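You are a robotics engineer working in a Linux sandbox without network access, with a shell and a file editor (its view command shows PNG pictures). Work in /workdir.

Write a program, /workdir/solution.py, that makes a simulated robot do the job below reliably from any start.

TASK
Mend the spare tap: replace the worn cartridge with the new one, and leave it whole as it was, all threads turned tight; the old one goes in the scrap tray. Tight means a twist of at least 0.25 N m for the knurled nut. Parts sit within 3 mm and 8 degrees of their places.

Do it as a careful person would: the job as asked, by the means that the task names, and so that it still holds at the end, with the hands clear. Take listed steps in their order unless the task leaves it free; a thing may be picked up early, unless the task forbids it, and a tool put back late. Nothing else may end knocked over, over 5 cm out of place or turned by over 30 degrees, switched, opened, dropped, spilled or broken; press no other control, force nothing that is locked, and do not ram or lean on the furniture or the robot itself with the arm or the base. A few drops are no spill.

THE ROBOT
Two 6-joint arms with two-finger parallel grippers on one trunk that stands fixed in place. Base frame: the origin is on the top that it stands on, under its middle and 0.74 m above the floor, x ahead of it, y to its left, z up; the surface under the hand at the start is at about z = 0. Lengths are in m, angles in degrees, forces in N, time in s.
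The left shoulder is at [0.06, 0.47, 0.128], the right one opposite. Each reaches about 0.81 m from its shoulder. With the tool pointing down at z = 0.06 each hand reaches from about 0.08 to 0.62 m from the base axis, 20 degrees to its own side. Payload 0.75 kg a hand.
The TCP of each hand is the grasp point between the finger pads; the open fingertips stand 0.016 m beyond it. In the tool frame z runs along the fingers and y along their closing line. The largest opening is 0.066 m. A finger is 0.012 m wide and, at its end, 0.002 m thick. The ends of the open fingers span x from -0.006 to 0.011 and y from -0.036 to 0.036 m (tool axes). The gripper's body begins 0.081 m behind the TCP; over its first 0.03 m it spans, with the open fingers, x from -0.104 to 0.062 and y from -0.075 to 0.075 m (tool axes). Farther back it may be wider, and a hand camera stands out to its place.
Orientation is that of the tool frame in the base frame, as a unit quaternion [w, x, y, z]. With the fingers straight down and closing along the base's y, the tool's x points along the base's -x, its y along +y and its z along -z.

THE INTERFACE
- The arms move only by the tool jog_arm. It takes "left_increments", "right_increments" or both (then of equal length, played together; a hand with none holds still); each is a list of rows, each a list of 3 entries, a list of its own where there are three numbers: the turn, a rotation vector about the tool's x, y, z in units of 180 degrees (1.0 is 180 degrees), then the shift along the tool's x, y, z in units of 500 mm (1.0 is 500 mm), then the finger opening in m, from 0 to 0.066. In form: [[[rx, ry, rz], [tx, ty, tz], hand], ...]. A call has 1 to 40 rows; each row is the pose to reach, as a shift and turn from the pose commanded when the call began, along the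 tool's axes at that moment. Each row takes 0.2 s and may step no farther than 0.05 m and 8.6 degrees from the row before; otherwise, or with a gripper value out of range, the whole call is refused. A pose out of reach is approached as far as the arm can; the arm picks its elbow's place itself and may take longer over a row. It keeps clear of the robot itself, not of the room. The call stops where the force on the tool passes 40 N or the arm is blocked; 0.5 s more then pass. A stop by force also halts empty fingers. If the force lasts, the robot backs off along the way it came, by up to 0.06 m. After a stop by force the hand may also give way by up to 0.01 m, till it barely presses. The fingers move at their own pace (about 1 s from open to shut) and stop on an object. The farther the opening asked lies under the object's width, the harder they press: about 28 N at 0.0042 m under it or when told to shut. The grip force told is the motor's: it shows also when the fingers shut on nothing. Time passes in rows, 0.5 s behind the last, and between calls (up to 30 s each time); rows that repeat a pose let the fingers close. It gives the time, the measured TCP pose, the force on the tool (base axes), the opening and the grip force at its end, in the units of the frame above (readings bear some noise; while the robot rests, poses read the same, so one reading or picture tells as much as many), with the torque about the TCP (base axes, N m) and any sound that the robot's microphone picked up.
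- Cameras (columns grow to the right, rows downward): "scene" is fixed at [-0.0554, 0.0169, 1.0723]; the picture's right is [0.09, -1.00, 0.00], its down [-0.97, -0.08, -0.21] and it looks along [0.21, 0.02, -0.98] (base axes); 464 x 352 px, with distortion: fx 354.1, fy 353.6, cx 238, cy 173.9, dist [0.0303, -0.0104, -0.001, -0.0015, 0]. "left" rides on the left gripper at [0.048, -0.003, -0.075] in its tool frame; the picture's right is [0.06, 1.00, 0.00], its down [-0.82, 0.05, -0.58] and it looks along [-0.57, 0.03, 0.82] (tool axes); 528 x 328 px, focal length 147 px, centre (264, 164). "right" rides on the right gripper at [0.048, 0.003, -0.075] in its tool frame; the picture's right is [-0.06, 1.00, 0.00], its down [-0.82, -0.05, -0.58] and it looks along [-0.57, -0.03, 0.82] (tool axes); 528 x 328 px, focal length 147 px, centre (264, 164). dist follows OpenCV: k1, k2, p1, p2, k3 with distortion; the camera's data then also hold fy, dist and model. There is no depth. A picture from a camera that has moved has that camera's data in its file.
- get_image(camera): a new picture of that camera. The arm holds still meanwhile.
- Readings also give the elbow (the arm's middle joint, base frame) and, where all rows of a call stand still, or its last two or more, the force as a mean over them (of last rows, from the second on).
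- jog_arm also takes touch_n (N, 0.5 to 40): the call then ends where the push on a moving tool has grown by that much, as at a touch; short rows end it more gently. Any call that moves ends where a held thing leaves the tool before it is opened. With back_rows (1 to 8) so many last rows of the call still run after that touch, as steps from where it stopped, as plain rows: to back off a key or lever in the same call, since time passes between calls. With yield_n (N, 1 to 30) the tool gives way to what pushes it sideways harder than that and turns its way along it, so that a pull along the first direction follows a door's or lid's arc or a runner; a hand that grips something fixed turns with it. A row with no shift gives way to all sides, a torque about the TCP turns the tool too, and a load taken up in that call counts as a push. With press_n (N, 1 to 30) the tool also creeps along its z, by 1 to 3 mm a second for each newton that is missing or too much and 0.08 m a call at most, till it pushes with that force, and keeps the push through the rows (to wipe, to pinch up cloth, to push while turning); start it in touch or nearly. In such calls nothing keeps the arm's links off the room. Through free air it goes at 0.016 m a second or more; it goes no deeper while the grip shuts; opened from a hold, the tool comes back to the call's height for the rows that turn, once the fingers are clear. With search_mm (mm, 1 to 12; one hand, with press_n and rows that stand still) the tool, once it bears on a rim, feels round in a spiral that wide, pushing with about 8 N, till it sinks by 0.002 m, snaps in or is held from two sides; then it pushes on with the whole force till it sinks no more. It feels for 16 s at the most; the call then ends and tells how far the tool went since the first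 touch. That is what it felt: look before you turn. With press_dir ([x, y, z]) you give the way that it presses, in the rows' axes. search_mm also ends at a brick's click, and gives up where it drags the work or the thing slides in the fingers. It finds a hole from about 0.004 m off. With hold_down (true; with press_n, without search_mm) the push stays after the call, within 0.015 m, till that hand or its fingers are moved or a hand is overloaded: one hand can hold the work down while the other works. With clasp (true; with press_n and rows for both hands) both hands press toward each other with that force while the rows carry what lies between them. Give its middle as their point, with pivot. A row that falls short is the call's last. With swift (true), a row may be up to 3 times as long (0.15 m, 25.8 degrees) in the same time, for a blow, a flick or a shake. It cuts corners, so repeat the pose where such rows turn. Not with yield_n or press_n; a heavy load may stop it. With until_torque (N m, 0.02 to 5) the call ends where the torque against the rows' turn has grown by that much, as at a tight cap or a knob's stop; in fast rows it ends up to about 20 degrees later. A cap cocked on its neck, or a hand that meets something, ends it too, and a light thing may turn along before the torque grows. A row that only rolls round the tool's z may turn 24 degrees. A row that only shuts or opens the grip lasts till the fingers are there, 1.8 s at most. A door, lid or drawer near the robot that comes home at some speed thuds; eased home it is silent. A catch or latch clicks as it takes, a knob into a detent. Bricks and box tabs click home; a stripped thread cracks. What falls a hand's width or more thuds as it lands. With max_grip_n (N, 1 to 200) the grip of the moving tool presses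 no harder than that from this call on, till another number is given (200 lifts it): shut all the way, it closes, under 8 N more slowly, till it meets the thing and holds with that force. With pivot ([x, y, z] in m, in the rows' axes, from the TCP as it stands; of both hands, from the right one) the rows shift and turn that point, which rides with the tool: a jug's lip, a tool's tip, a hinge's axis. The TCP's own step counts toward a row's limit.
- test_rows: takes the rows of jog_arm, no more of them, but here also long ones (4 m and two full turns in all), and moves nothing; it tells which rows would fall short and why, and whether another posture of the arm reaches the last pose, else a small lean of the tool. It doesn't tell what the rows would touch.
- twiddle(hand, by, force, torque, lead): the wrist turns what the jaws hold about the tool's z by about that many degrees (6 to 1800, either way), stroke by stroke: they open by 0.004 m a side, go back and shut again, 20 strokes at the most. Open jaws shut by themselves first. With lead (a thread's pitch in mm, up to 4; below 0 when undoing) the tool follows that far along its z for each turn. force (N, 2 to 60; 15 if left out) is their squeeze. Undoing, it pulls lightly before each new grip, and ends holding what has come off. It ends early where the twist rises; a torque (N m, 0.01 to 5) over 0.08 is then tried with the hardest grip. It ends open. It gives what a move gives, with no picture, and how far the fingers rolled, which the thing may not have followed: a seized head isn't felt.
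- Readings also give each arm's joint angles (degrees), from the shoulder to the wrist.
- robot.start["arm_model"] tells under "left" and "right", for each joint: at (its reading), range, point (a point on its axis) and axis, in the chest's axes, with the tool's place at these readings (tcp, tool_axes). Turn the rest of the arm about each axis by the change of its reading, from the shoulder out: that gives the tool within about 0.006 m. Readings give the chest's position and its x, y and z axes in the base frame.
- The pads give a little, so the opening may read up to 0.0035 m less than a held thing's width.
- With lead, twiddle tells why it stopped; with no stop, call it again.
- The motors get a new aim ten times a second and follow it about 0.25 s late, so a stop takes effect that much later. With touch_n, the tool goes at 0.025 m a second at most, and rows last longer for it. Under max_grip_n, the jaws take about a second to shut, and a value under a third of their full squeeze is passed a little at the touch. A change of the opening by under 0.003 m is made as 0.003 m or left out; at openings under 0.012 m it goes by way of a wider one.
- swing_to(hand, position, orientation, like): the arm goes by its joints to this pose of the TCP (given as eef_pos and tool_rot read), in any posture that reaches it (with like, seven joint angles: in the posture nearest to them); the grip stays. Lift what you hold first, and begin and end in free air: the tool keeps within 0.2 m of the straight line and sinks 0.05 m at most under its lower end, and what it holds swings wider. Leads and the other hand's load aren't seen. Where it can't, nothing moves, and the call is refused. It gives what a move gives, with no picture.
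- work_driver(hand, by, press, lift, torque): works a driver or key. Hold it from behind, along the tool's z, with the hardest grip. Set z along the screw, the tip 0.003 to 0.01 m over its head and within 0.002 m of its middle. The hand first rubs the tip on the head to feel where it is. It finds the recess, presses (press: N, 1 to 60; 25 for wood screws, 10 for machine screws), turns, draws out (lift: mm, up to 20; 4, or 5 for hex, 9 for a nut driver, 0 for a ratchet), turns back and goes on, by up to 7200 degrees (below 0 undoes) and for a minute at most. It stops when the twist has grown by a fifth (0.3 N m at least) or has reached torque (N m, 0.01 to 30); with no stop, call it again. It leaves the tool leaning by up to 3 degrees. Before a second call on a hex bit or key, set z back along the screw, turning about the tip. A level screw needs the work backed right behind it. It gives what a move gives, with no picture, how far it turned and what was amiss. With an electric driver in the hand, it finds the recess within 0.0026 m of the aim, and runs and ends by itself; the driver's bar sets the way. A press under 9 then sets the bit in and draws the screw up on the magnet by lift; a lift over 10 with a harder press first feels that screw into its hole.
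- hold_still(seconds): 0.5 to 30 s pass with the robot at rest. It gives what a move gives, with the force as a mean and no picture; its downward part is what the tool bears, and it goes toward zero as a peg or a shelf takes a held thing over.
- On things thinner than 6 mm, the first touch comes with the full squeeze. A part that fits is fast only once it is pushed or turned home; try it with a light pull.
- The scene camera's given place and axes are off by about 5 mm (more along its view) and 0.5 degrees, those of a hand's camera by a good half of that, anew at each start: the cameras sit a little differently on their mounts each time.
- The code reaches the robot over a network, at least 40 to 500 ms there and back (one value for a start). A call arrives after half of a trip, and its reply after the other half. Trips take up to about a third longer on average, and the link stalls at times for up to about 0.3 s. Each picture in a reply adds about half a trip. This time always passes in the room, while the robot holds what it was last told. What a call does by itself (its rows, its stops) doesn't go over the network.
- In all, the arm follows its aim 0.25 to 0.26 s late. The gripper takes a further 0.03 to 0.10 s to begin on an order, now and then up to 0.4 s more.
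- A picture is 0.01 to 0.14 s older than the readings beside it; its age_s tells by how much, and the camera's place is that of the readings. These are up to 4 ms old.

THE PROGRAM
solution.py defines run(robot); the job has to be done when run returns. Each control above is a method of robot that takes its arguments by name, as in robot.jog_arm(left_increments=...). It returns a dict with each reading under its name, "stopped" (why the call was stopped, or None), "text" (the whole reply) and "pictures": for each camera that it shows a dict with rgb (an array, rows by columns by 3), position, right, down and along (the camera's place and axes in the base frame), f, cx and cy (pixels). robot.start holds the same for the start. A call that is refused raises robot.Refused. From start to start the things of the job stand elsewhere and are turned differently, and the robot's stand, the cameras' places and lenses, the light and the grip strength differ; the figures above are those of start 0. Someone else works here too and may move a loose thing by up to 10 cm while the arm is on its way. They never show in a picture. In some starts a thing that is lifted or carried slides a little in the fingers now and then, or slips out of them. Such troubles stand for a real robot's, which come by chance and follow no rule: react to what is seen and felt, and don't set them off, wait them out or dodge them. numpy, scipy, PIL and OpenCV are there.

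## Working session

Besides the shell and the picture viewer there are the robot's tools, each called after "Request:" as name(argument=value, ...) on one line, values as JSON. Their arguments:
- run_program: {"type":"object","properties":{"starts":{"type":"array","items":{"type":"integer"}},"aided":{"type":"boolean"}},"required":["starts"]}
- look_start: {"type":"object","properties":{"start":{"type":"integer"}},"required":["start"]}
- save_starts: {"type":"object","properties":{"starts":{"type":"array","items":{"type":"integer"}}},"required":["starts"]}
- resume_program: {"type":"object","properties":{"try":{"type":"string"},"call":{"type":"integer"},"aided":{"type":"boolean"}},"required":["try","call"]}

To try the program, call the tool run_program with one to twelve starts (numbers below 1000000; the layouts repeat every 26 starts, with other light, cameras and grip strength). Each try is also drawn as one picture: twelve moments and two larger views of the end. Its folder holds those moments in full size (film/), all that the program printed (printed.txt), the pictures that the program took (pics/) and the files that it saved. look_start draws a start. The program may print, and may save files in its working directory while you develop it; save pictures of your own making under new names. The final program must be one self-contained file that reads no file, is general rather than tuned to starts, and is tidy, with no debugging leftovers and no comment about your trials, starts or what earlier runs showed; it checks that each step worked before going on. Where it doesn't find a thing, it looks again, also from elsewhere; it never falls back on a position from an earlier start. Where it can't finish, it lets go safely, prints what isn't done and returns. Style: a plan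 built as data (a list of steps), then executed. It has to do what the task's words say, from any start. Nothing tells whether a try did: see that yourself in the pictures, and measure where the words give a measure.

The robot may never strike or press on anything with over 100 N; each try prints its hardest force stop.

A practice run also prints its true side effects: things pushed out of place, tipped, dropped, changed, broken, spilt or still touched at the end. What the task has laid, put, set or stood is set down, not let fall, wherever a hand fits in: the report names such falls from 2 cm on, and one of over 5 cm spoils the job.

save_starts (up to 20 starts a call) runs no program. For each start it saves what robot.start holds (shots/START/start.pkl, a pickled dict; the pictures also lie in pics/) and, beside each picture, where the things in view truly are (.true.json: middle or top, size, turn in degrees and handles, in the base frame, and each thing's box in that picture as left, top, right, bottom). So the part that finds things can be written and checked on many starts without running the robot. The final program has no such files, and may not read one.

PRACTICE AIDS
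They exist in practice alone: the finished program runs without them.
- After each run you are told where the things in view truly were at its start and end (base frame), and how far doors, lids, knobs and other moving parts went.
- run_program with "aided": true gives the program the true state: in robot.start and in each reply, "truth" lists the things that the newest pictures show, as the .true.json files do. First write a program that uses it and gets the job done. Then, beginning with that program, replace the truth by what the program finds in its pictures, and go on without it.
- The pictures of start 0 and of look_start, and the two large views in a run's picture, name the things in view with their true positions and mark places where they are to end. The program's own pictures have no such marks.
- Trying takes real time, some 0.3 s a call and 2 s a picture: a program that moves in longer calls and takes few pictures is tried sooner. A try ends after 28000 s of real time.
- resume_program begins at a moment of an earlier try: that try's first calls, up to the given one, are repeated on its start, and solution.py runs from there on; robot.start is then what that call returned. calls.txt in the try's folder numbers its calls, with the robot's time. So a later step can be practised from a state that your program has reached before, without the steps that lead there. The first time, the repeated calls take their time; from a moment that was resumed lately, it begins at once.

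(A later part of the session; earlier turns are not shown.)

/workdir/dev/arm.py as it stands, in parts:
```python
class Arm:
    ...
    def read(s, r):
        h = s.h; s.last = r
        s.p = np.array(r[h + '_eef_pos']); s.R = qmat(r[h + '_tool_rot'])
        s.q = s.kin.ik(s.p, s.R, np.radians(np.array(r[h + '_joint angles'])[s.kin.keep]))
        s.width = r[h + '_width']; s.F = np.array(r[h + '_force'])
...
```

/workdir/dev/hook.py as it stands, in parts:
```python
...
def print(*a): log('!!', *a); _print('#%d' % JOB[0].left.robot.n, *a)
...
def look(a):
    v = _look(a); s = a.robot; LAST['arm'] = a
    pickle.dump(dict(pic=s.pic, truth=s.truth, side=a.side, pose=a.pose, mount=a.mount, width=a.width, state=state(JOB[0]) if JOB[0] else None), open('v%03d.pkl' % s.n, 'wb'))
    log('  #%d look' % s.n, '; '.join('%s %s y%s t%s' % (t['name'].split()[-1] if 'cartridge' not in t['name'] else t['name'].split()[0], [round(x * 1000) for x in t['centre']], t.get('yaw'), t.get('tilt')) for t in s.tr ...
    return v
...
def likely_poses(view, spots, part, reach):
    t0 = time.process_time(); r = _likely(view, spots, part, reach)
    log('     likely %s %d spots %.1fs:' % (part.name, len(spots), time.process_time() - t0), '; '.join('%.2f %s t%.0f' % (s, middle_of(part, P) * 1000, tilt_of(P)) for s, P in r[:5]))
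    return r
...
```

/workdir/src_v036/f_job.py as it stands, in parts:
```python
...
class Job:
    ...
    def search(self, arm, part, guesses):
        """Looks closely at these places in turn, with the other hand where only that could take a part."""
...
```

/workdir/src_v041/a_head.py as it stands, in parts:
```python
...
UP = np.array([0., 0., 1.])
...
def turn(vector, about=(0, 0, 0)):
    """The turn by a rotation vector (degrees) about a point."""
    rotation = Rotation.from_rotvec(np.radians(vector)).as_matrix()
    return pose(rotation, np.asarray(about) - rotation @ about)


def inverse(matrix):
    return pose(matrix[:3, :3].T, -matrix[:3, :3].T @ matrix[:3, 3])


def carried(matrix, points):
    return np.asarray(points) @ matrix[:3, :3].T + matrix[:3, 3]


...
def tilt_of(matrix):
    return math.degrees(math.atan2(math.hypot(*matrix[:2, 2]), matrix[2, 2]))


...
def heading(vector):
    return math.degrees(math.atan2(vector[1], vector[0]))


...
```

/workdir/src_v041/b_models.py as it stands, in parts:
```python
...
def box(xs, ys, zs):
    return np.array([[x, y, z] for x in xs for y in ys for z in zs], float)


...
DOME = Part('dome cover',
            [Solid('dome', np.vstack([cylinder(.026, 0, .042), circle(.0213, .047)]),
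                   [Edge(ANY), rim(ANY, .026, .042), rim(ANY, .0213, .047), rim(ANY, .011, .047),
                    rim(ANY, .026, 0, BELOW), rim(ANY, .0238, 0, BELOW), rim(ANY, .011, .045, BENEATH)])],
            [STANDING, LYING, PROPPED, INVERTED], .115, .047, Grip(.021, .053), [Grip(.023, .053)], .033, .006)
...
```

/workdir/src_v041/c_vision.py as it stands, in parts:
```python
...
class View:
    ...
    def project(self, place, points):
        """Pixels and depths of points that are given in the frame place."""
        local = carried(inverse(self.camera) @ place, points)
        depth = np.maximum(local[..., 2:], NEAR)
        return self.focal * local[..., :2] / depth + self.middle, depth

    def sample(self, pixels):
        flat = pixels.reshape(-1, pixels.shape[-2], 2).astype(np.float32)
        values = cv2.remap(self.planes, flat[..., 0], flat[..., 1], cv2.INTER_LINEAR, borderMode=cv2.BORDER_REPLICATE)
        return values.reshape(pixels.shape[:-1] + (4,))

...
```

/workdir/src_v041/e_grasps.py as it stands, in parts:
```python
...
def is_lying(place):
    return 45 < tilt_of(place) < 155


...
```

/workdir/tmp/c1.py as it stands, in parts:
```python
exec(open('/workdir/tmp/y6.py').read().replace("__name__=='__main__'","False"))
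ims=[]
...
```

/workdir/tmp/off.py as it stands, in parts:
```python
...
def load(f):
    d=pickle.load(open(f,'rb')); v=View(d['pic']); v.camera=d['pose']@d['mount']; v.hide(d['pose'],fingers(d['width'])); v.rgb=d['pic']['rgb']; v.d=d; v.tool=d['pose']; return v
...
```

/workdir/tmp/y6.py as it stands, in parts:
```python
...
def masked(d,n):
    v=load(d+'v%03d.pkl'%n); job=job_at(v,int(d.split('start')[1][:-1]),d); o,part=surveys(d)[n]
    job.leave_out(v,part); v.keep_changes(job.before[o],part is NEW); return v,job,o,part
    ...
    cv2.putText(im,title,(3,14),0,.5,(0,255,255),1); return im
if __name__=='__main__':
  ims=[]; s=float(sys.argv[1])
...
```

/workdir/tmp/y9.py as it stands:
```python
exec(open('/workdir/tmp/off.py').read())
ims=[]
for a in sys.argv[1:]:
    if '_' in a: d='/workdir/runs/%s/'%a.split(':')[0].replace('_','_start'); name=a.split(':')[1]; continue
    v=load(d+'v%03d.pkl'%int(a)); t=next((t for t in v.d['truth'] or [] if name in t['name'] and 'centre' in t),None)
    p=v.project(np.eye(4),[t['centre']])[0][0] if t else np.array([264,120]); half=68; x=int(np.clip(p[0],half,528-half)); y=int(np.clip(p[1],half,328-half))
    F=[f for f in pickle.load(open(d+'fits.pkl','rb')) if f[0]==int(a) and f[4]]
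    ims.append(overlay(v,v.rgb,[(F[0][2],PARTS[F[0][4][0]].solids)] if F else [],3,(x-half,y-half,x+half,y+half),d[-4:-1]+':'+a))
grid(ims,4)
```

View /workdir/tmp/a.png

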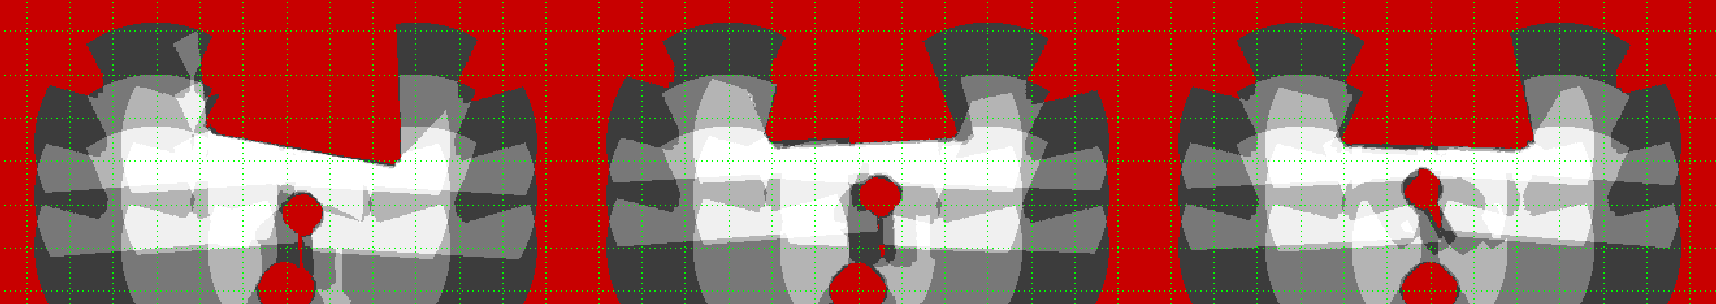

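```bash
cd /workdir && export OMP_NUM_THREADS=1 OPENBLAS_NUM_THREADS=1; ./lg 041_start142 cover 918 936 | cut -c1-200 | grep -v '^ #92[0-7]'; ./lg 041_start142 cover 954 972 | cut -c1-200 | grep -v '^ #9\(5[5-9]\|6[0-3]\)'; python3 tmp/y9.py 041_142:cover 868 871 883 909 918 942 945 951 954 978 041_148:cover 953 956 968 993 996 1010
```

```text
 #918 look cover [305, -385, 27] y-54.0 t90
 fit_loose 0.57 [304.8 -359.9 17.7] yaw -63.9 lean [-78.6 -39.0]
 fit_loose 0.54 [296.2 -391.4 18.1] yaw 30.9 lean [46.3 -77.3]
 fit_loose 0.59 [306.5 -357.6 29.8] yaw -66.0 lean [-84.7 -37.7]
 fit_loose 0.56 [326.9 -399.1 21.0] yaw 120.8 lean [77.2 46.1]
 fit_loose 0.31 [311.3 -368.5 38.6] yaw -64.8 lean [-122.5 -55.1]
 > take right dome cover
 #919 1209s r [316.9 -384.2 82.5] yaw -62.7 lean [-17.9 -9.2] F [1.0, -1.0, 0.9] Tz 0.02 w 65.8 g 0.1
 #928 1216s r [316.7 -385.0 27.9] yaw -63.7 lean [-18.1 -9.2] F [-0.4, -0.1, 1.3] Tz 0.05 w 65.8 g 0.0
 #929 1217s r [317.2 -385.1 26.3] yaw -63.7 lean [-18.1 -9.2] F [-0.4, 0.3, 1.4] Tz 0.08 w 65.8 g 0.1
 #930 1219s r [318.2 -385.3 25.9] yaw -63.6 lean [-18.0 -8.9] F [2.0, -1.5, 5.2] Tz 0.09 w 35.9 g 30.5
 #931 1220s r [318.1 -385.3 25.8] yaw -63.7 lean [-18.0 -8.9] F [1.2, -1.5, 3.7] Tz 0.06 w 66.0 g 0.2
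 #932 1221s r [315.6 -385.3 27.1] yaw -63.7 lean [-18.1 -9.5] F [1.3, 0.4, -2.7] Tz -0.05 w 66.0 g 0.2
 #933 1222s r [315.8 -385.4 33.3] yaw -63.6 lean [-18.0 -10.0] F [1.1, 0.4, -3.3] Tz -0.04 w 66.0 g 0.1
 #934 1222s r [317.1 -385.1 41.0] yaw -63.9 lean [-18.0 -9.8] F [-0.3, 0.6, -2.3] Tz -0.07 w 66.0 g 0.1
 #935 1223s r [317.3 -385.1 47.5] yaw -63.8 lean [-18.1 -9.9] F [0.1, -0.3, -2.3] Tz -0.1 w 66.0 g 0.0
 #936 1224s r [318.8 -386.3 75.4] yaw -63.8 lean [-17.8 -8.9] F [0.6, 0.1, -2.4] Tz 0.0 w 66.0 g 0.0
!! put on the dome cover: the fingers did not get the dome cover
 > obtain right dome cover
 > fetch right dome cover
 > survey dome cover
 #954 look cover [329, -373, 27] y-167.0 t90
 fit_loose 0.61 [336.0 -349.3 22.7] yaw -70.3 lean [-85.5 -31.0]
 fit_loose 0.63 [322.5 -379.1 19.2] yaw 20.4 lean [31.4 -83.9]
 fit_loose 0.63 [365.7 -363.2 20.2] yaw -159.8 lean [-31.2 84.5]
 fit_loose 0.54 [351.3 -392.3 21.5] yaw 109.9 lean [83.9 30.0]
 fit_loose 0.35 [338.8 -361.5 36.5] yaw -65.1 lean [-120.1 -55.2]
 > take right dome cover
 #964 1276s r [346.8 -378.0 29.5] yaw -70.2 lean [-33.2 -12.0] F [-1.0, -1.0, 1.6] Tz 0.09 w 66.0 g 0.0
 #965 1277s r [346.7 -376.6 28.6] yaw -69.8 lean [-33.4 -12.1] F [0.4, 0.6, 2.0] Tz 0.09 w 66.0 g 0.0
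 #966 1278s r [346.4 -376.8 27.6] yaw -69.9 lean [-33.4 -12.1] F [1.2, -0.5, 5.1] Tz 0.08 w 37.0 g 30.9
 #967 1280s r [346.3 -376.8 27.3] yaw -69.9 lean [-33.5 -12.0] F [-0.2, -0.2, 1.5] Tz 0.04 w 66.0 g 0.0
 #968 1280s r [343.9 -376.6 28.5] yaw -70.2 lean [-33.5 -12.8] F [1.5, 0.0, -2.4] Tz -0.07 w 66.0 g 0.1
 #969 1281s r [343.5 -376.8 33.7] yaw -70.4 lean [-33.6 -13.0] F [0.4, 0.0, -1.9] Tz -0.09 w 66.0 g 0.1
 #970 1282s r [345.3 -376.7 41.8] yaw -70.3 lean [-33.6 -13.0] F [0.6, -0.2, -2.5] Tz -0.07 w 66.0 g 0.0
 #971 1282s r [346.0 -376.5 48.6] yaw -70.6 lean [-33.6 -13.0] F [0.5, 0.2, -3.2] Tz -0.08 w 66.0 g 0.1
 #972 1284s r [346.1 -377.0 77.6] yaw -69.7 lean [-33.5 -12.1] F [1.0, -0.4, -2.6] Tz -0.05 w 66.0 g 0.0
!! put on the dome cover: the fingers did not get the dome cover
 > obtain right dome cover
 > fetch right dome cover
 > survey dome cover
```

View /workdir/tmp/a.png

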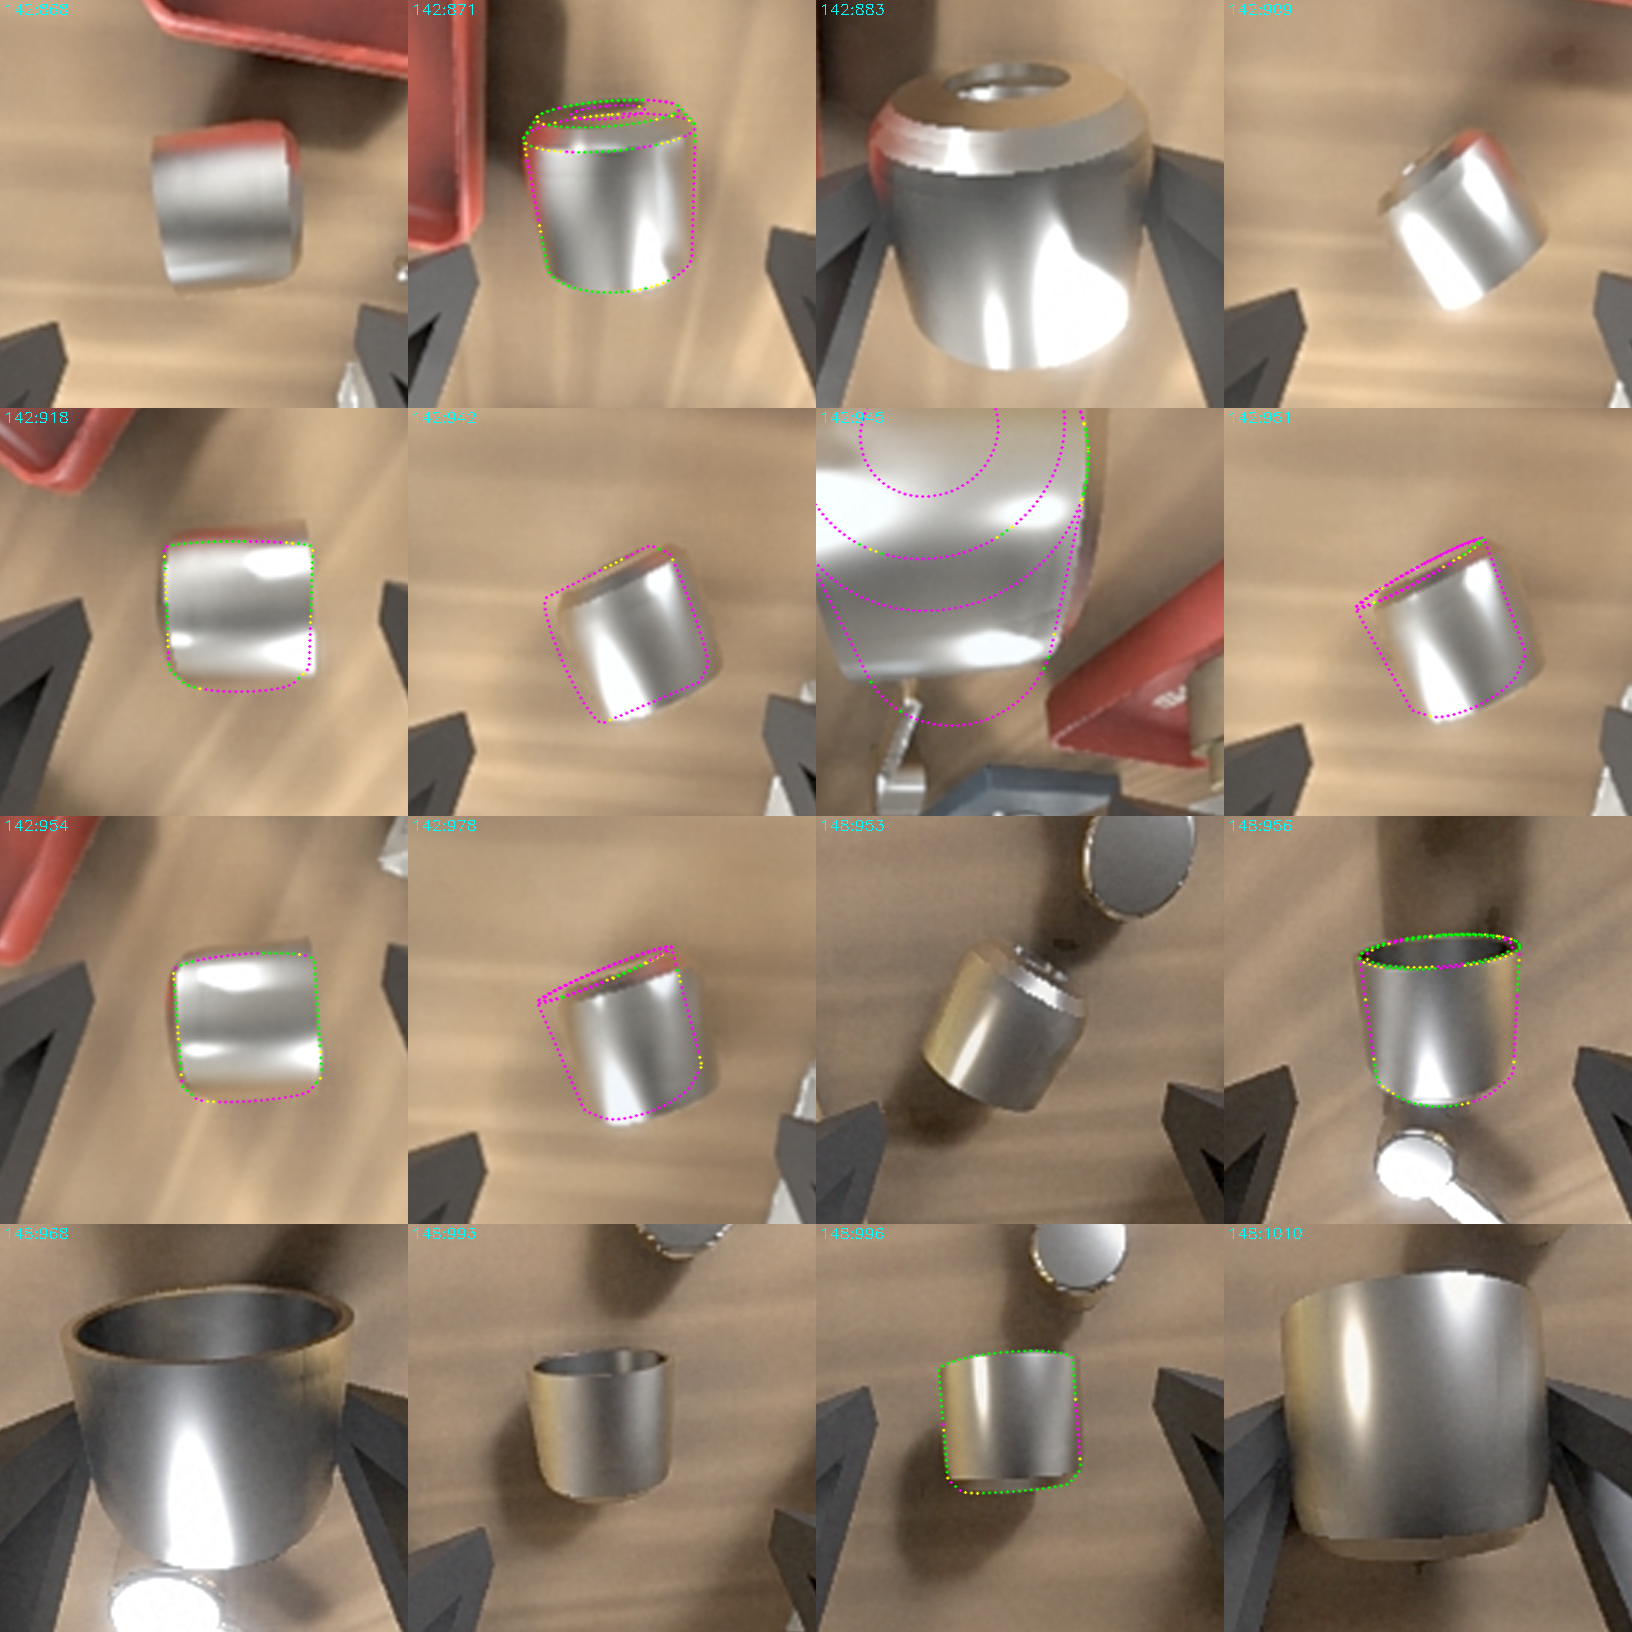

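```bash
cd /workdir && export OMP_NUM_THREADS=1 OPENBLAS_NUM_THREADS=1; nproc; cat > tmp/d1.py <<'E'
exec(open('/workdir/tmp/y6.py').read().replace("__name__=='__main__'","False"))
from multiprocessing import Pool
cases=[]
for d in sorted(glob.glob('/workdir/runs/03[3-9]_*/')+glob.glob('/workdir/runs/041_*/')):
    try: L=open(d+'log.txt').read().split('\n')
    except: continue
    for i,l in enumerate(L):
        if 'likely dome cover 1 spots' in l or 'likely dome cover 2 spots' in l:
            m=re.match(r'\s+#(\d+) look(.*)',L[i-1])
            if not m: continue
            t=re.search(r'cover \[(.*?)\] y\S+ t(\d+)',m.group(2)); f=re.search(r's: ([\d.]+) \[(.*?)\] t(\d+)',l)
            if not f: continue
            cases.append((d,int(m.group(1)),t and np.array(eval(t.group(1)))/1000,t and int(t.group(2)),np.array([float(x) for x in f.group(2).split()])/1000))
pickle.dump(cases,open('/workdir/tmp/domes.pkl','wb'))
import collections
print(len(cases),collections.Counter((c[3] if c[3] is None else round(c[3]/45)*45, c[2] is not None and np.linalg.norm((c[2]-c[4])[:2])<.04) for c in cases))
E
python3 tmp/d1.py
```

```text
1
166 Counter({(0, np.True_): 40, (180, np.False_): 37, (90, np.True_): 37, (0, np.False_): 16, (180, np.True_): 15, (90, np.False_): 15, (45, np.False_): 4, (None, False): 2})
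```

```bash
cd /workdir && export OMP_NUM_THREADS=1 OPENBLAS_NUM_THREADS=1; cat > tmp/d2.py <<'E'
exec(open('/workdir/tmp/y6.py').read().replace("__name__=='__main__'","False"))
cases=pickle.load(open('/workdir/tmp/domes.pkl','rb'))
def streak(view,place):
    facing=heading(carried(inverse(place),view.camera[:3,3]))
    flank=np.array([carried(turn(UP*(facing+a)),box([.026],[0],np.arange(.006,.037,.005))) for a in range(-45,46,12)])
    light=view.sample(view.project(place,flank)[0])[...,3]
    return abs(np.diff(light,axis=0)).mean()/light.mean(),abs(np.diff(light,axis=1)).mean()/light.mean()
out=[]
for d,n,c,t,f in cases:
    near=c is not None and np.linalg.norm((c-f)[:2])<.04
    if near and t<20 and n%3: continue
    if not near and n%2: continue
    v=load(d+'v%03d.pkl'%n)
    fits=likely_poses(v,[np.r_[f[:2],.002]],DOME,.03)[:8]
    out.append((d,n,t,near,fits))
    print(d[-13:-1],n,t,near,' | '.join('%.2f t%.0f h%.0f'%(s,tilt_of(P),heading(P[:3,2]))+(' (%.3f %.3f)'%streak(v,P) if is_lying(P) else '') for s,P in fits[:5]),flush=True)
pickle.dump([(d,n,t,near,[tuple(f) for f in fits]) for d,n,t,near,fits in out],open('/workdir/tmp/domefits.pkl','wb'))
E
timeout 500 python3 tmp/d2.py > tmp/d2.txt; sort -k4,4 -k3,3n tmp/d2.txt | cut -c1-200
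```

```text
037_start116 168 0 False 0.64 t87 h-15 (0.058 0.037) | 0.43 t94 h162 (0.062 0.043) | 0.38 t87 h-27 (0.068 0.052) | 0.31 t132 h86 (0.026 0.017) | 0.29 t135 h63 (0.029 0.011)
037_start116 216 0 False 0.73 t86 h-15 (0.054 0.041) | 0.54 t93 h165 (0.072 0.043) | 0.42 t94 h156 (0.090 0.054) | 0.39 t129 h83 (0.026 0.031) | 0.32 t89 h-27 (0.070 0.054)
037_start116 262 0 False 0.73 t87 h-15 (0.058 0.039) | 0.54 t92 h165 (0.076 0.056) | 0.37 t87 h-24 (0.080 0.054) | 0.35 t91 h176 (0.022 0.025) | 0.35 t130 h81 (0.023 0.030)
037_start116 328 0 False 0.36 t91 h-84 (0.027 0.039) | 0.33 t88 h96 (0.032 0.040) | 0.32 t90 h-97 (0.017 0.025) | 0.32 t90 h-57 (0.088 0.082) | 0.29 t134 h-70 (0.030 0.008)
037_start116 334 0 False 0.76 t88 h-15 (0.017 0.028) | 0.55 t92 h165 (0.017 0.029) | 0.45 t93 h161 (0.018 0.028) | 0.33 t134 h98 (0.022 0.018) | 0.32 t134 h109 (0.019 0.018)
037_start116 548 0 False 0.82 t89 h-15 (0.015 0.039) | 0.58 t91 h165 (0.047 0.033) | 0.48 t88 h-23 (0.045 0.033) | 0.37 t134 h74 (0.043 0.011) | 0.35 t136 h161 (0.016 0.031)
037_start116 578 0 False 0.82 t89 h-13 (0.013 0.032) | 0.49 t90 h76 (0.032 0.011) | 0.48 t89 h160 (0.069 0.062) | 0.45 t90 h84 (0.047 0.058) | 0.36 t135 h75 (0.034 0.010)
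041_start133 918 0 False 0.37 t89 h47 (0.034 0.037) | 0.36 t90 h29 (0.237 0.215) | 0.35 t89 h-155 (0.179 0.213) | 0.34 t140 h-18 (0.061 0.022) | 0.33 t88 h1 (0.195 0.260)
038_start120 376 28 False 0.30 t89 h101 (0.025 0.018) | 0.28 t92 h-64 (0.023 0.020) | 0.27 t88 h-86 (0.024 0.023) | 0.26 t89 h123 (0.022 0.018) | 0.24 t134 h101 (0.032 0.031)
038_start120 682 28 False 0.79 t90 h-76 (0.026 0.024) | 0.44 t89 h105 (0.023 0.015) | 0.40 t92 h110 (0.024 0.019) | 0.36 t135 h-168 (0.022 0.026) | 0.24 t179 h-58
038_start120 774 28 False 0.29 t89 h102 (0.028 0.017) | 0.29 t89 h-85 (0.025 0.024) | 0.28 t91 h-64 (0.024 0.021) | 0.21 t135 h-59 (0.047 0.043) | 0.21 t134 h-85 (0.033 0.020)
039_start123 1018 90 False 0.59 t89 h56 (0.122 0.064) | 0.57 t88 h-33 (0.063 0.126) | 0.56 t90 h146 (0.071 0.105) | 0.55 t88 h-124 (0.151 0.057) | 0.40 t132 h-110 (0.176 0.030)
039_start123 1064 90 False 0.25 t91 h22 (0.110 0.095) | 0.25 t133 h11 (0.037 0.006) | 0.23 t134 h-9 (0.039 0.012) | 0.23 t91 h-12 (0.041 0.032) | 0.22 t89 h-152 (0.058 0.046)
039_start123 1070 90 False 0.79 t93 h57 (0.158 0.073) | 0.78 t87 h-124 (0.031 0.072) | 0.63 t90 h-137 (0.038 0.088) | 0.63 t89 h-34 (0.080 0.139) | 0.38 t133 h-161 (0.065 0.058)
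039_start123 1076 90 False 0.58 t89 h-33 (0.074 0.122) | 0.56 t91 h56 (0.123 0.072) | 0.55 t90 h146 (0.071 0.117) | 0.53 t90 h-43 (0.081 0.140) | 0.47 t134 h-116 (0.166 0.028)
041_start142 1024 90 False 0.67 t90 h-108 (0.009 0.007) | 0.46 t91 h163 (0.020 0.009) | 0.46 t88 h68 (0.079 0.021) | 0.45 t91 h-13 (0.017 0.010) | 0.30 t134 h73 (0.009 0.002)
041_start142 1124 90 False 0.67 t89 h72 (0.012 0.017) | 0.60 t90 h-107 (0.010 0.008) | 0.52 t94 h-12 (0.018 0.013) | 0.31 t134 h73 (0.011 0.003) | 0.31 t136 h22 (0.004 0.002)
041_start142 1190 90 False 0.27 t91 h-19 (0.004 0.010) | 0.24 t88 h164 (0.003 0.006) | 0.20 t91 h153 (0.003 0.006) | 0.16 t134 h-19 (0.003 0.002) | 0.15 t89 h19 (0.033 0.041)
037_start114 176 178 False 0.66 t91 h-17 (0.046 0.052) | 0.57 t89 h73 (0.035 0.029) | 0.55 t92 h163 (0.040 0.034) | 0.54 t89 h-107 (0.029 0.045) | 0.39 t136 h152 (0.081 0.064)
037_start106 176 180 False 0.80 t90 h-179 (0.008 0.007) | 0.70 t90 h-89 (0.007 0.010) | 0.58 t89 h1 (0.011 0.007) | 0.36 t134 h-118 (0.041 0.034) | 0.31 t137 h-175 (0.027 0.007)
037_start106 194 180 False 0.79 t90 h-179 (0.010 0.007) | 0.72 t91 h-89 (0.006 0.010) | 0.58 t92 h91 (0.008 0.013) | 0.57 t90 h1 (0.009 0.006) | 0.34 t135 h-109 (0.066 0.038)
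037_start106 250 180 False 0.81 t91 h-179 (0.010 0.009) | 0.73 t88 h-88 (0.007 0.008) | 0.61 t89 h1 (0.009 0.006) | 0.35 t137 h-171 (0.020 0.014) | 0.33 t133 h54 (0.139 0.078)
037_start106 262 180 False 0.86 t89 h-88 (0.007 0.009) | 0.80 t89 h-179 (0.011 0.010) | 0.59 t90 h2 (0.009 0.007) | 0.58 t91 h92 (0.008 0.011) | 0.36 t138 h-177 (0.017 0.006)
037_start113 142 180 False 0.52 t132 h-163 (0.031 0.020) | 0.42 t89 h14 (0.011 0.017) | 0.38 t132 h92 (0.019 0.010) | 0.38 t92 h-164 (0.011 0.023) | 0.35 t88 h25 (0.022 0.026)
039_start123 1192 180 False 0.70 t91 h56 (0.021 0.017) | 0.41 t89 h66 (0.024 0.019) | 0.32 t90 h-179 (0.104 0.103) | 0.31 t135 h27 (0.059 0.053) | 0.30 t138 h43 (0.038 0.030)
039_start123 1220 180 False 0.65 t90 h-33 (0.072 0.058) | 0.64 t91 h147 (0.050 0.066) | 0.63 t92 h-124 (0.064 0.064) | 0.62 t89 h57 (0.088 0.045) | 0.41 t135 h-114 (0.165 0.023)
039_start123 1226 180 False 0.36 t131 h166 (0.015 0.011) | 0.35 t134 h178 (0.033 0.026) | 0.34 t136 h-97 (0.011 0.030) | 0.33 t91 h172 (0.025 0.013) | 0.31 t133 h158 (0.021 0.011)
041_start148 1036 180 False 0.79 t88 h67 (0.011 0.004) | 0.52 t90 h157 (0.002 0.004) | 0.48 t91 h-113 (0.006 0.003) | 0.46 t91 h-16 (0.009 0.010) | 0.28 t134 h-21 (0.001 0.001)
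041_start148 1062 180 False 0.55 t92 h93 (0.127 0.103) | 0.55 t89 h-87 (0.099 0.093) | 0.51 t87 h54 (0.049 0.094) | 0.51 t128 h-177 (0.102 0.127) | 0.39 t136 h68 (0.035 0.010)
041_start148 1072 180 False 0.60 t86 h55 (0.090 0.124) | 0.55 t90 h-86 (0.085 0.062) | 0.51 t90 h95 (0.111 0.093) | 0.45 t129 h-177 (0.108 0.131) | 0.42 t137 h67 (0.033 0.008)
041_start148 1150 180 False 0.46 t90 h161 (0.013 0.009) | 0.45 t89 h-21 (0.014 0.006) | 0.41 t134 h-102 (0.010 0.014) | 0.29 t89 h69 (0.008 0.013) | 0.24 t135 h125 (0.011 0.004)
041_start148 1156 180 False 0.74 t91 h88 (0.100 0.089) | 0.68 t134 h-176 (0.086 0.099) | 0.59 t90 h-87 (0.093 0.094) | 0.58 t89 h-94 (0.090 0.054) | 0.48 t90 h101 (0.136 0.113)
041_start148 1194 180 False 0.55 t91 h30 (0.022 0.030) | 0.47 t89 h1 (0.108 0.054) | 0.44 t90 h13 (0.081 0.025) | 0.43 t128 h-83 (0.027 0.021) | 0.41 t130 h-171 (0.062 0.038)
041_start148 1226 180 False 0.75 t90 h-23 (0.003 0.007) | 0.52 t88 h-112 (0.009 0.002) | 0.49 t91 h67 (0.008 0.003) | 0.29 t135 h68 (0.043 0.004) | 0.28 t132 h-29 (0.001 0.001)
041_start148 1272 180 False 0.47 t91 h17 (0.074 0.028) | 0.44 t130 h-169 (0.062 0.043) | 0.43 t134 h95 (0.048 0.023) | 0.43 t90 h-179 (0.049 0.017) | 0.36 t138 h-61 (0.030 0.019)
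041_start148 1310 180 False 0.53 t89 h-88 (0.064 0.053) | 0.51 t90 h88 (0.069 0.069) | 0.48 t130 h-179 (0.100 0.093) | 0.48 t88 h27 (0.021 0.025) | 0.44 t130 h77 (0.041 0.007)
041_start148 1364 180 False 0.53 t130 h-176 (0.056 0.019) | 0.45 t92 h17 (0.075 0.023) | 0.44 t93 h-166 (0.068 0.023) | 0.41 t134 h95 (0.049 0.035) | 0.34 t130 h-80 (0.031 0.019)
041_start148 1402 180 False 0.74 t91 h-76 (0.129 0.111) | 0.60 t91 h-43 (0.087 0.114) | 0.56 t135 h-104 (0.190 0.066) | 0.54 t92 h-59 (0.116 0.107) | 0.47 t134 h53 (0.108 0.126)
/035_start89 615 0 True 0.91 t2 h32 | 0.84 t88 h30 (0.270 0.263) | 0.56 t178 h-147 | 0.49 t141 h-7 (0.027 0.016) | 0.49 t89 h38 (0.152 0.124)
/035_start97 690 0 True 0.89 t2 h13 | 0.50 t178 h-177 | 0.47 t90 h-114 (0.249 0.234) | 0.45 t93 h70 (0.254 0.247) | 0.44 t138 h0 (0.039 0.062)
/036_start98 780 0 True 0.79 t1 h-1 | 0.40 t179 h103 | 0.39 t92 h72 (0.246 0.191) | 0.39 t137 h3 (0.014 0.010) | 0.37 t135 h44 (0.026 0.016)
/036_start99 597 0 True 0.91 t1 h7 | 0.79 t89 h-0 (0.177 0.261) | 0.52 t142 h5 (0.018 0.027) | 0.52 t179 h-173 | 0.49 t90 h58 (0.247 0.222)
037_start106 1098 0 True 0.83 t2 h17 | 0.48 t177 h-175 | 0.43 t89 h107 (0.296 0.303) | 0.41 t89 h157 (0.279 0.263) | 0.41 t141 h111 (0.023 0.014)
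039_start117 1221 0 True 0.84 t1 h-23 | 0.78 t91 h12 (0.128 0.224) | 0.55 t179 h83 | 0.54 t90 h-51 (0.237 0.257) | 0.47 t139 h-2 (0.023 0.026)
039_start122 1083 0 True 0.86 t2 h50 | 0.60 t91 h-1 (0.093 0.128) | 0.56 t178 h-133 | 0.53 t140 h15 (0.088 0.030) | 0.45 t90 h92 (0.044 0.062)
041_start119 1008 0 True 0.81 t2 h-30 | 0.46 t177 h-140 | 0.40 t136 h53 (0.037 0.022) | 0.37 t87 h-39 (0.142 0.164) | 0.37 t140 h13 (0.011 0.004)
041_start133 924 0 True 0.84 t88 h-12 (0.053 0.084) | 0.75 t2 h83 | 0.48 t178 h-77 | 0.47 t88 h-5 (0.095 0.137) | 0.39 t135 h-100 (0.088 0.133)
041_start143 1005 0 True 0.83 t3 h7 | 0.49 t178 h166 | 0.45 t136 h-0 (0.019 0.012) | 0.38 t92 h-30 (0.180 0.241) | 0.36 t90 h3 (0.186 0.208)
041_start145 819 0 True 0.84 t1 h-20 | 0.53 t178 h179 | 0.46 t141 h-10 (0.030 0.017) | 0.43 t90 h-116 (0.269 0.262) | 0.42 t138 h40 (0.033 0.015)
041_start149 747 0 True 0.82 t2 h-13 | 0.52 t179 h172 | 0.52 t137 h-12 (0.020 0.017) | 0.47 t91 h-64 (0.266 0.232) | 0.42 t90 h56 (0.249 0.218)
041_start150 927 0 True 0.87 t2 h35 | 0.52 t177 h-160 | 0.48 t141 h16 (0.052 0.012) | 0.44 t89 h-61 (0.216 0.264) | 0.41 t91 h-28 (0.233 0.269)
039_start124 1028 89 True 0.68 t93 h59 (0.044 0.101) | 0.66 t89 h-31 (0.148 0.042) | 0.48 t90 h-122 (0.044 0.086) | 0.38 t129 h43 (0.028 0.015) | 0.36 t4 h-163
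037_start106 1073 90 True 0.68 t90 h-89 (0.107 0.027) | 0.62 t86 h94 (0.118 0.020) | 0.37 t135 h-179 (0.050 0.107) | 0.28 t2 h-15 | 0.28 t133 h30 (0.037 0.017)
037_start113 937 90 True 0.87 t88 h-27 (0.136 0.028) | 0.62 t89 h154 (0.149 0.024) | 0.56 t89 h-116 (0.026 0.121) | 0.52 t88 h61 (0.025 0.075) | 0.42 t132 h145 (0.142 0.096)
039_start121 170 90 True 0.70 t92 h77 (0.116 0.044) | 0.70 t86 h74 (0.127 0.048) | 0.65 t93 h-105 (0.111 0.041) | 0.59 t88 h166 (0.067 0.112) | 0.51 t136 h-117 (0.098 0.119)
039_start121 176 90 True 0.84 t90 h-104 (0.118 0.041) | 0.73 t89 h76 (0.116 0.050) | 0.58 t131 h-9 (0.060 0.133) | 0.58 t88 h165 (0.038 0.129) | 0.41 t132 h-112 (0.084 0.107)
039_start121 185 90 True 0.80 t93 h-105 (0.130 0.041) | 0.78 t88 h76 (0.116 0.049) | 0.58 t132 h-12 (0.058 0.157) | 0.57 t90 h165 (0.048 0.125) | 0.35 t135 h85 (0.199 0.140)
039_start121 194 90 True 0.81 t91 h-104 (0.122 0.041) | 0.79 t88 h75 (0.119 0.049) | 0.58 t131 h-12 (0.058 0.142) | 0.57 t89 h165 (0.054 0.130) | 0.37 t135 h85 (0.199 0.142)
039_start123 1061 90 True 0.78 t90 h110 (0.105 0.038) | 0.73 t89 h116 (0.073 0.031) | 0.68 t89 h-69 (0.067 0.037) | 0.61 t89 h-72 (0.088 0.048) | 0.44 t176 h-143
039_start123 1122 90 True 0.72 t90 h110 (0.106 0.037) | 0.71 t90 h115 (0.075 0.031) | 0.69 t88 h-72 (0.072 0.037) | 0.45 t176 h-100 | 0.39 t5 h82
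039_start123 1272 90 True 0.48 t85 h-1 (0.059 0.156) | 0.40 t94 h180 (0.051 0.124) | 0.39 t92 h96 (0.134 0.060) | 0.32 t135 h-31 (0.068 0.025) | 0.30 t178 h-156
039_start124 145 90 True 0.76 t92 h-139 (0.180 0.048) | 0.67 t93 h134 (0.075 0.198) | 0.64 t89 h41 (0.175 0.051) | 0.38 t135 h-32 (0.085 0.172) | 0.36 t135 h84 (0.080 0.028)
039_start124 170 90 True 0.67 t93 h134 (0.076 0.193) | 0.56 t90 h41 (0.170 0.052) | 0.53 t90 h-139 (0.183 0.051) | 0.37 t136 h-28 (0.090 0.172) | 0.35 t133 h90 (0.077 0.035)
039_start124 173 90 True 0.65 t91 h134 (0.076 0.210) | 0.56 t89 h41 (0.173 0.052) | 0.56 t89 h-136 (0.183 0.060) | 0.39 t136 h-29 (0.110 0.154) | 0.33 t137 h90 (0.101 0.047)
039_start124 179 90 True 0.68 t90 h41 (0.177 0.053) | 0.67 t93 h133 (0.077 0.201) | 0.67 t90 h-140 (0.187 0.050) | 0.36 t138 h-30 (0.086 0.155) | 0.36 t133 h83 (0.081 0.031)
039_start124 204 90 True 0.74 t91 h-139 (0.182 0.048) | 0.67 t92 h134 (0.076 0.208) | 0.63 t90 h41 (0.175 0.051) | 0.38 t136 h-29 (0.088 0.170) | 0.33 t4 h177
039_start124 232 90 True 0.69 t92 h134 (0.080 0.205) | 0.63 t90 h-139 (0.185 0.049) | 0.62 t90 h41 (0.180 0.052) | 0.39 t136 h-30 (0.094 0.160) | 0.33 t137 h85 (0.080 0.038)
039_start124 261 90 True 0.67 t92 h134 (0.074 0.198) | 0.66 t92 h-139 (0.181 0.050) | 0.57 t90 h42 (0.172 0.052) | 0.39 t136 h-32 (0.092 0.167) | 0.38 t131 h141 (0.070 0.020)
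041_start142 1076 90 True 0.53 t90 h13 (0.127 0.031) | 0.48 t91 h102 (0.041 0.147) | 0.47 t88 h-77 (0.041 0.159) | 0.37 t132 h-65 (0.031 0.020) | 0.30 t135 h68 (0.031 0.019)
041_start142 1127 90 True 0.55 t89 h13 (0.116 0.030) | 0.49 t94 h-166 (0.118 0.032) | 0.45 t91 h106 (0.042 0.136) | 0.37 t134 h-57 (0.037 0.022) | 0.34 t85 h-71 (0.037 0.067)
041_start142 1141 90 True 0.58 t89 h12 (0.138 0.040) | 0.49 t92 h102 (0.042 0.150) | 0.33 t91 h-168 (0.136 0.056) | 0.27 t134 h71 (0.034 0.017) | 0.26 t177 h26
041_start142 1199 90 True 0.56 t88 h12 (0.131 0.036) | 0.36 t90 h102 (0.040 0.140) | 0.34 t136 h-66 (0.030 0.023) | 0.33 t91 h-168 (0.113 0.028) | 0.28 t135 h70 (0.035 0.017)
041_start142 1202 90 True 0.60 t89 h12 (0.118 0.038) | 0.46 t91 h102 (0.042 0.142) | 0.38 t90 h-168 (0.135 0.037) | 0.27 t5 h170 | 0.24 t137 h43 (0.042 0.022)
041_start142 1211 90 True 0.55 t89 h12 (0.116 0.036) | 0.48 t91 h102 (0.039 0.142) | 0.35 t90 h-167 (0.134 0.036) | 0.29 t137 h-72 (0.026 0.025) | 0.28 t178 h-163
041_start142 1260 90 True 0.49 t90 h13 (0.124 0.029) | 0.49 t91 h104 (0.041 0.137) | 0.47 t89 h-75 (0.041 0.161) | 0.36 t134 h-59 (0.033 0.021) | 0.29 t136 h69 (0.034 0.020)
041_start142 786 90 True 0.88 t90 h-6 (0.028 0.136) | 0.68 t89 h84 (0.161 0.023) | 0.66 t91 h174 (0.027 0.131) | 0.42 t89 h-17 (0.093 0.228) | 0.35 t136 h-6 (0.047 0.053)
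041_start142 795 90 True 0.79 t87 h-11 (0.069 0.209) | 0.70 t88 h-2 (0.032 0.137) | 0.68 t90 h-95 (0.151 0.022) | 0.44 t92 h178 (0.034 0.170) | 0.33 t138 h4 (0.032 0.026)
041_start142 868 90 True 0.81 t85 h2 (0.026 0.122) | 0.78 t92 h-176 (0.027 0.126) | 0.77 t90 h93 (0.163 0.025) | 0.32 t2 h-144 | 0.31 t91 h-16 (0.076 0.152)
041_start142 909 90 True 0.71 t88 h-61 (0.030 0.124) | 0.57 t90 h29 (0.129 0.028) | 0.47 t91 h121 (0.028 0.121) | 0.34 t133 h-67 (0.034 0.012) | 0.29 t176 h3
041_start142 915 90 True 0.78 t88 h-61 (0.031 0.135) | 0.57 t91 h31 (0.166 0.027) | 0.53 t91 h121 (0.036 0.134) | 0.33 t133 h-52 (0.035 0.014) | 0.32 t132 h-83 (0.028 0.018)
041_start142 942 90 True 0.54 t92 h-70 (0.038 0.146) | 0.49 t92 h110 (0.043 0.144) | 0.37 t88 h-82 (0.055 0.139) | 0.32 t131 h-82 (0.038 0.020) | 0.31 t129 h74 (0.027 0.018)
041_start142 951 90 True 0.64 t90 h17 (0.157 0.041) | 0.56 t91 h-71 (0.037 0.148) | 0.47 t93 h109 (0.045 0.146) | 0.39 t90 h-162 (0.121 0.030) | 0.28 t130 h-85 (0.040 0.025)
041_start142 978 90 True 0.57 t89 h13 (0.125 0.033) | 0.37 t90 h-169 (0.149 0.036) | 0.28 t134 h56 (0.036 0.016) | 0.27 t3 h-172 | 0.22 t177 h-7
041_start142 981 90 True 0.58 t89 h13 (0.128 0.034) | 0.51 t91 h102 (0.040 0.144) | 0.36 t91 h-167 (0.114 0.044) | 0.35 t138 h-58 (0.034 0.022) | 0.26 t135 h54 (0.040 0.018)
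041_start142 990 90 True 0.63 t91 h12 (0.129 0.041) | 0.53 t83 h-75 (0.031 0.062) | 0.49 t94 h-168 (0.124 0.034) | 0.27 t131 h83 (0.035 0.039) | 0.26 t132 h-96 (0.046 0.031)
041_start148 953 90 True 0.67 t93 h-124 (0.045 0.188) | 0.57 t91 h148 (0.177 0.032) | 0.57 t91 h56 (0.080 0.093) | 0.46 t135 h144 (0.118 0.140) | 0.46 t135 h-105 (0.051 0.079)
041_start148 993 90 True 0.72 t90 h-1 (0.118 0.023) | 0.64 t90 h95 (0.030 0.128) | 0.62 t91 h-88 (0.028 0.135) | 0.43 t137 h83 (0.076 0.077) | 0.37 t178 h161
041_start149 777 90 True 0.87 t95 h88 (0.130 0.030) | 0.63 t89 h-92 (0.114 0.028) | 0.41 t133 h-178 (0.046 0.087) | 0.32 t134 h-31 (0.160 0.078) | 0.28 t1 h-53
041_start142 178 159 True 0.63 t176 h-40 | 0.52 t90 h-80 (0.229 0.238) | 0.52 t139 h-25 (0.114 0.094) | 0.48 t89 h106 (0.232 0.241) | 0.47 t134 h13 (0.094 0.147)
041_start142 181 159 True 0.58 t2 h-152 | 0.52 t91 h-68 (0.238 0.238) | 0.52 t89 h84 (0.235 0.226) | 0.48 t137 h30 (0.102 0.191) | 0.47 t135 h-27 (0.110 0.168)
041_start142 190 159 True 0.57 t3 h-112 | 0.54 t89 h-68 (0.229 0.234) | 0.54 t89 h110 (0.255 0.254) | 0.52 t178 h-76 | 0.52 t139 h-9 (0.108 0.139)
041_start142 210 159 True 0.53 t3 h-162 | 0.52 t177 h-42 | 0.51 t89 h-93 (0.218 0.238) | 0.49 t136 h-14 (0.131 0.092) | 0.49 t88 h55 (0.222 0.239)
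037_start114 170 178 True 0.58 t90 h-125 (0.201 0.241) | 0.56 t179 h6 | 0.54 t92 h106 (0.202 0.237) | 0.54 t89 h53 (0.216 0.238) | 0.53 t138 h169 (0.066 0.015)
037_start114 189 178 True 0.63 t90 h-124 (0.207 0.241) | 0.56 t91 h112 (0.220 0.237) | 0.54 t178 h-148 | 0.53 t139 h177 (0.065 0.034) | 0.52 t2 h101
037_start114 212 178 True 0.57 t92 h-126 (0.230 0.276) | 0.54 t137 h177 (0.063 0.024) | 0.53 t178 h-117 | 0.52 t90 h118 (0.201 0.243) | 0.50 t1 h151
037_start106 335 180 True 0.71 t179 h92 | 0.61 t88 h73 (0.243 0.232) | 0.58 t90 h-176 (0.222 0.279) | 0.55 t1 h78 | 0.52 t90 h0 (0.221 0.269)
037_start113 145 180 True 0.72 t179 h142 | 0.46 t4 h24 | 0.45 t91 h124 (0.063 0.063) | 0.44 t92 h-43 (0.073 0.072) | 0.44 t89 h137 (0.062 0.082)
037_start113 151 180 True 0.77 t178 h42 | 0.55 t2 h153 | 0.53 t90 h41 (0.215 0.183) | 0.53 t138 h-19 (0.067 0.021) | 0.49 t90 h-137 (0.185 0.174)
037_start115 139 180 True 0.72 t178 h27 | 0.63 t2 h56 | 0.59 t89 h14 (0.106 0.105) | 0.57 t91 h83 (0.132 0.174) | 0.54 t134 h26 (0.027 0.017)
039_start123 1165 180 True 0.75 t179 h3 | 0.59 t142 h-3 (0.053 0.034) | 0.54 t90 h-57 (0.176 0.225) | 0.50 t2 h114 | 0.48 t91 h97 (0.208 0.231)
039_start123 1171 180 True 0.69 t180 h-52 | 0.61 t140 h-11 (0.060 0.026) | 0.57 t92 h-83 (0.159 0.231) | 0.55 t3 h-155 | 0.52 t140 h-35 (0.072 0.031)
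041_start142 826 180 True 0.77 t177 h43 | 0.69 t87 h-16 (0.226 0.225) | 0.55 t2 h-12 | 0.54 t140 h-3 (0.025 0.018) | 0.54 t91 h168 (0.197 0.197)
041_start148 909 180 True 0.85 t179 h-105 | 0.81 t85 h3 (0.183 0.175) | 0.61 t139 h-10 (0.063 0.017) | 0.60 t4 h47 | 0.58 t91 h61 (0.221 0.243)
```

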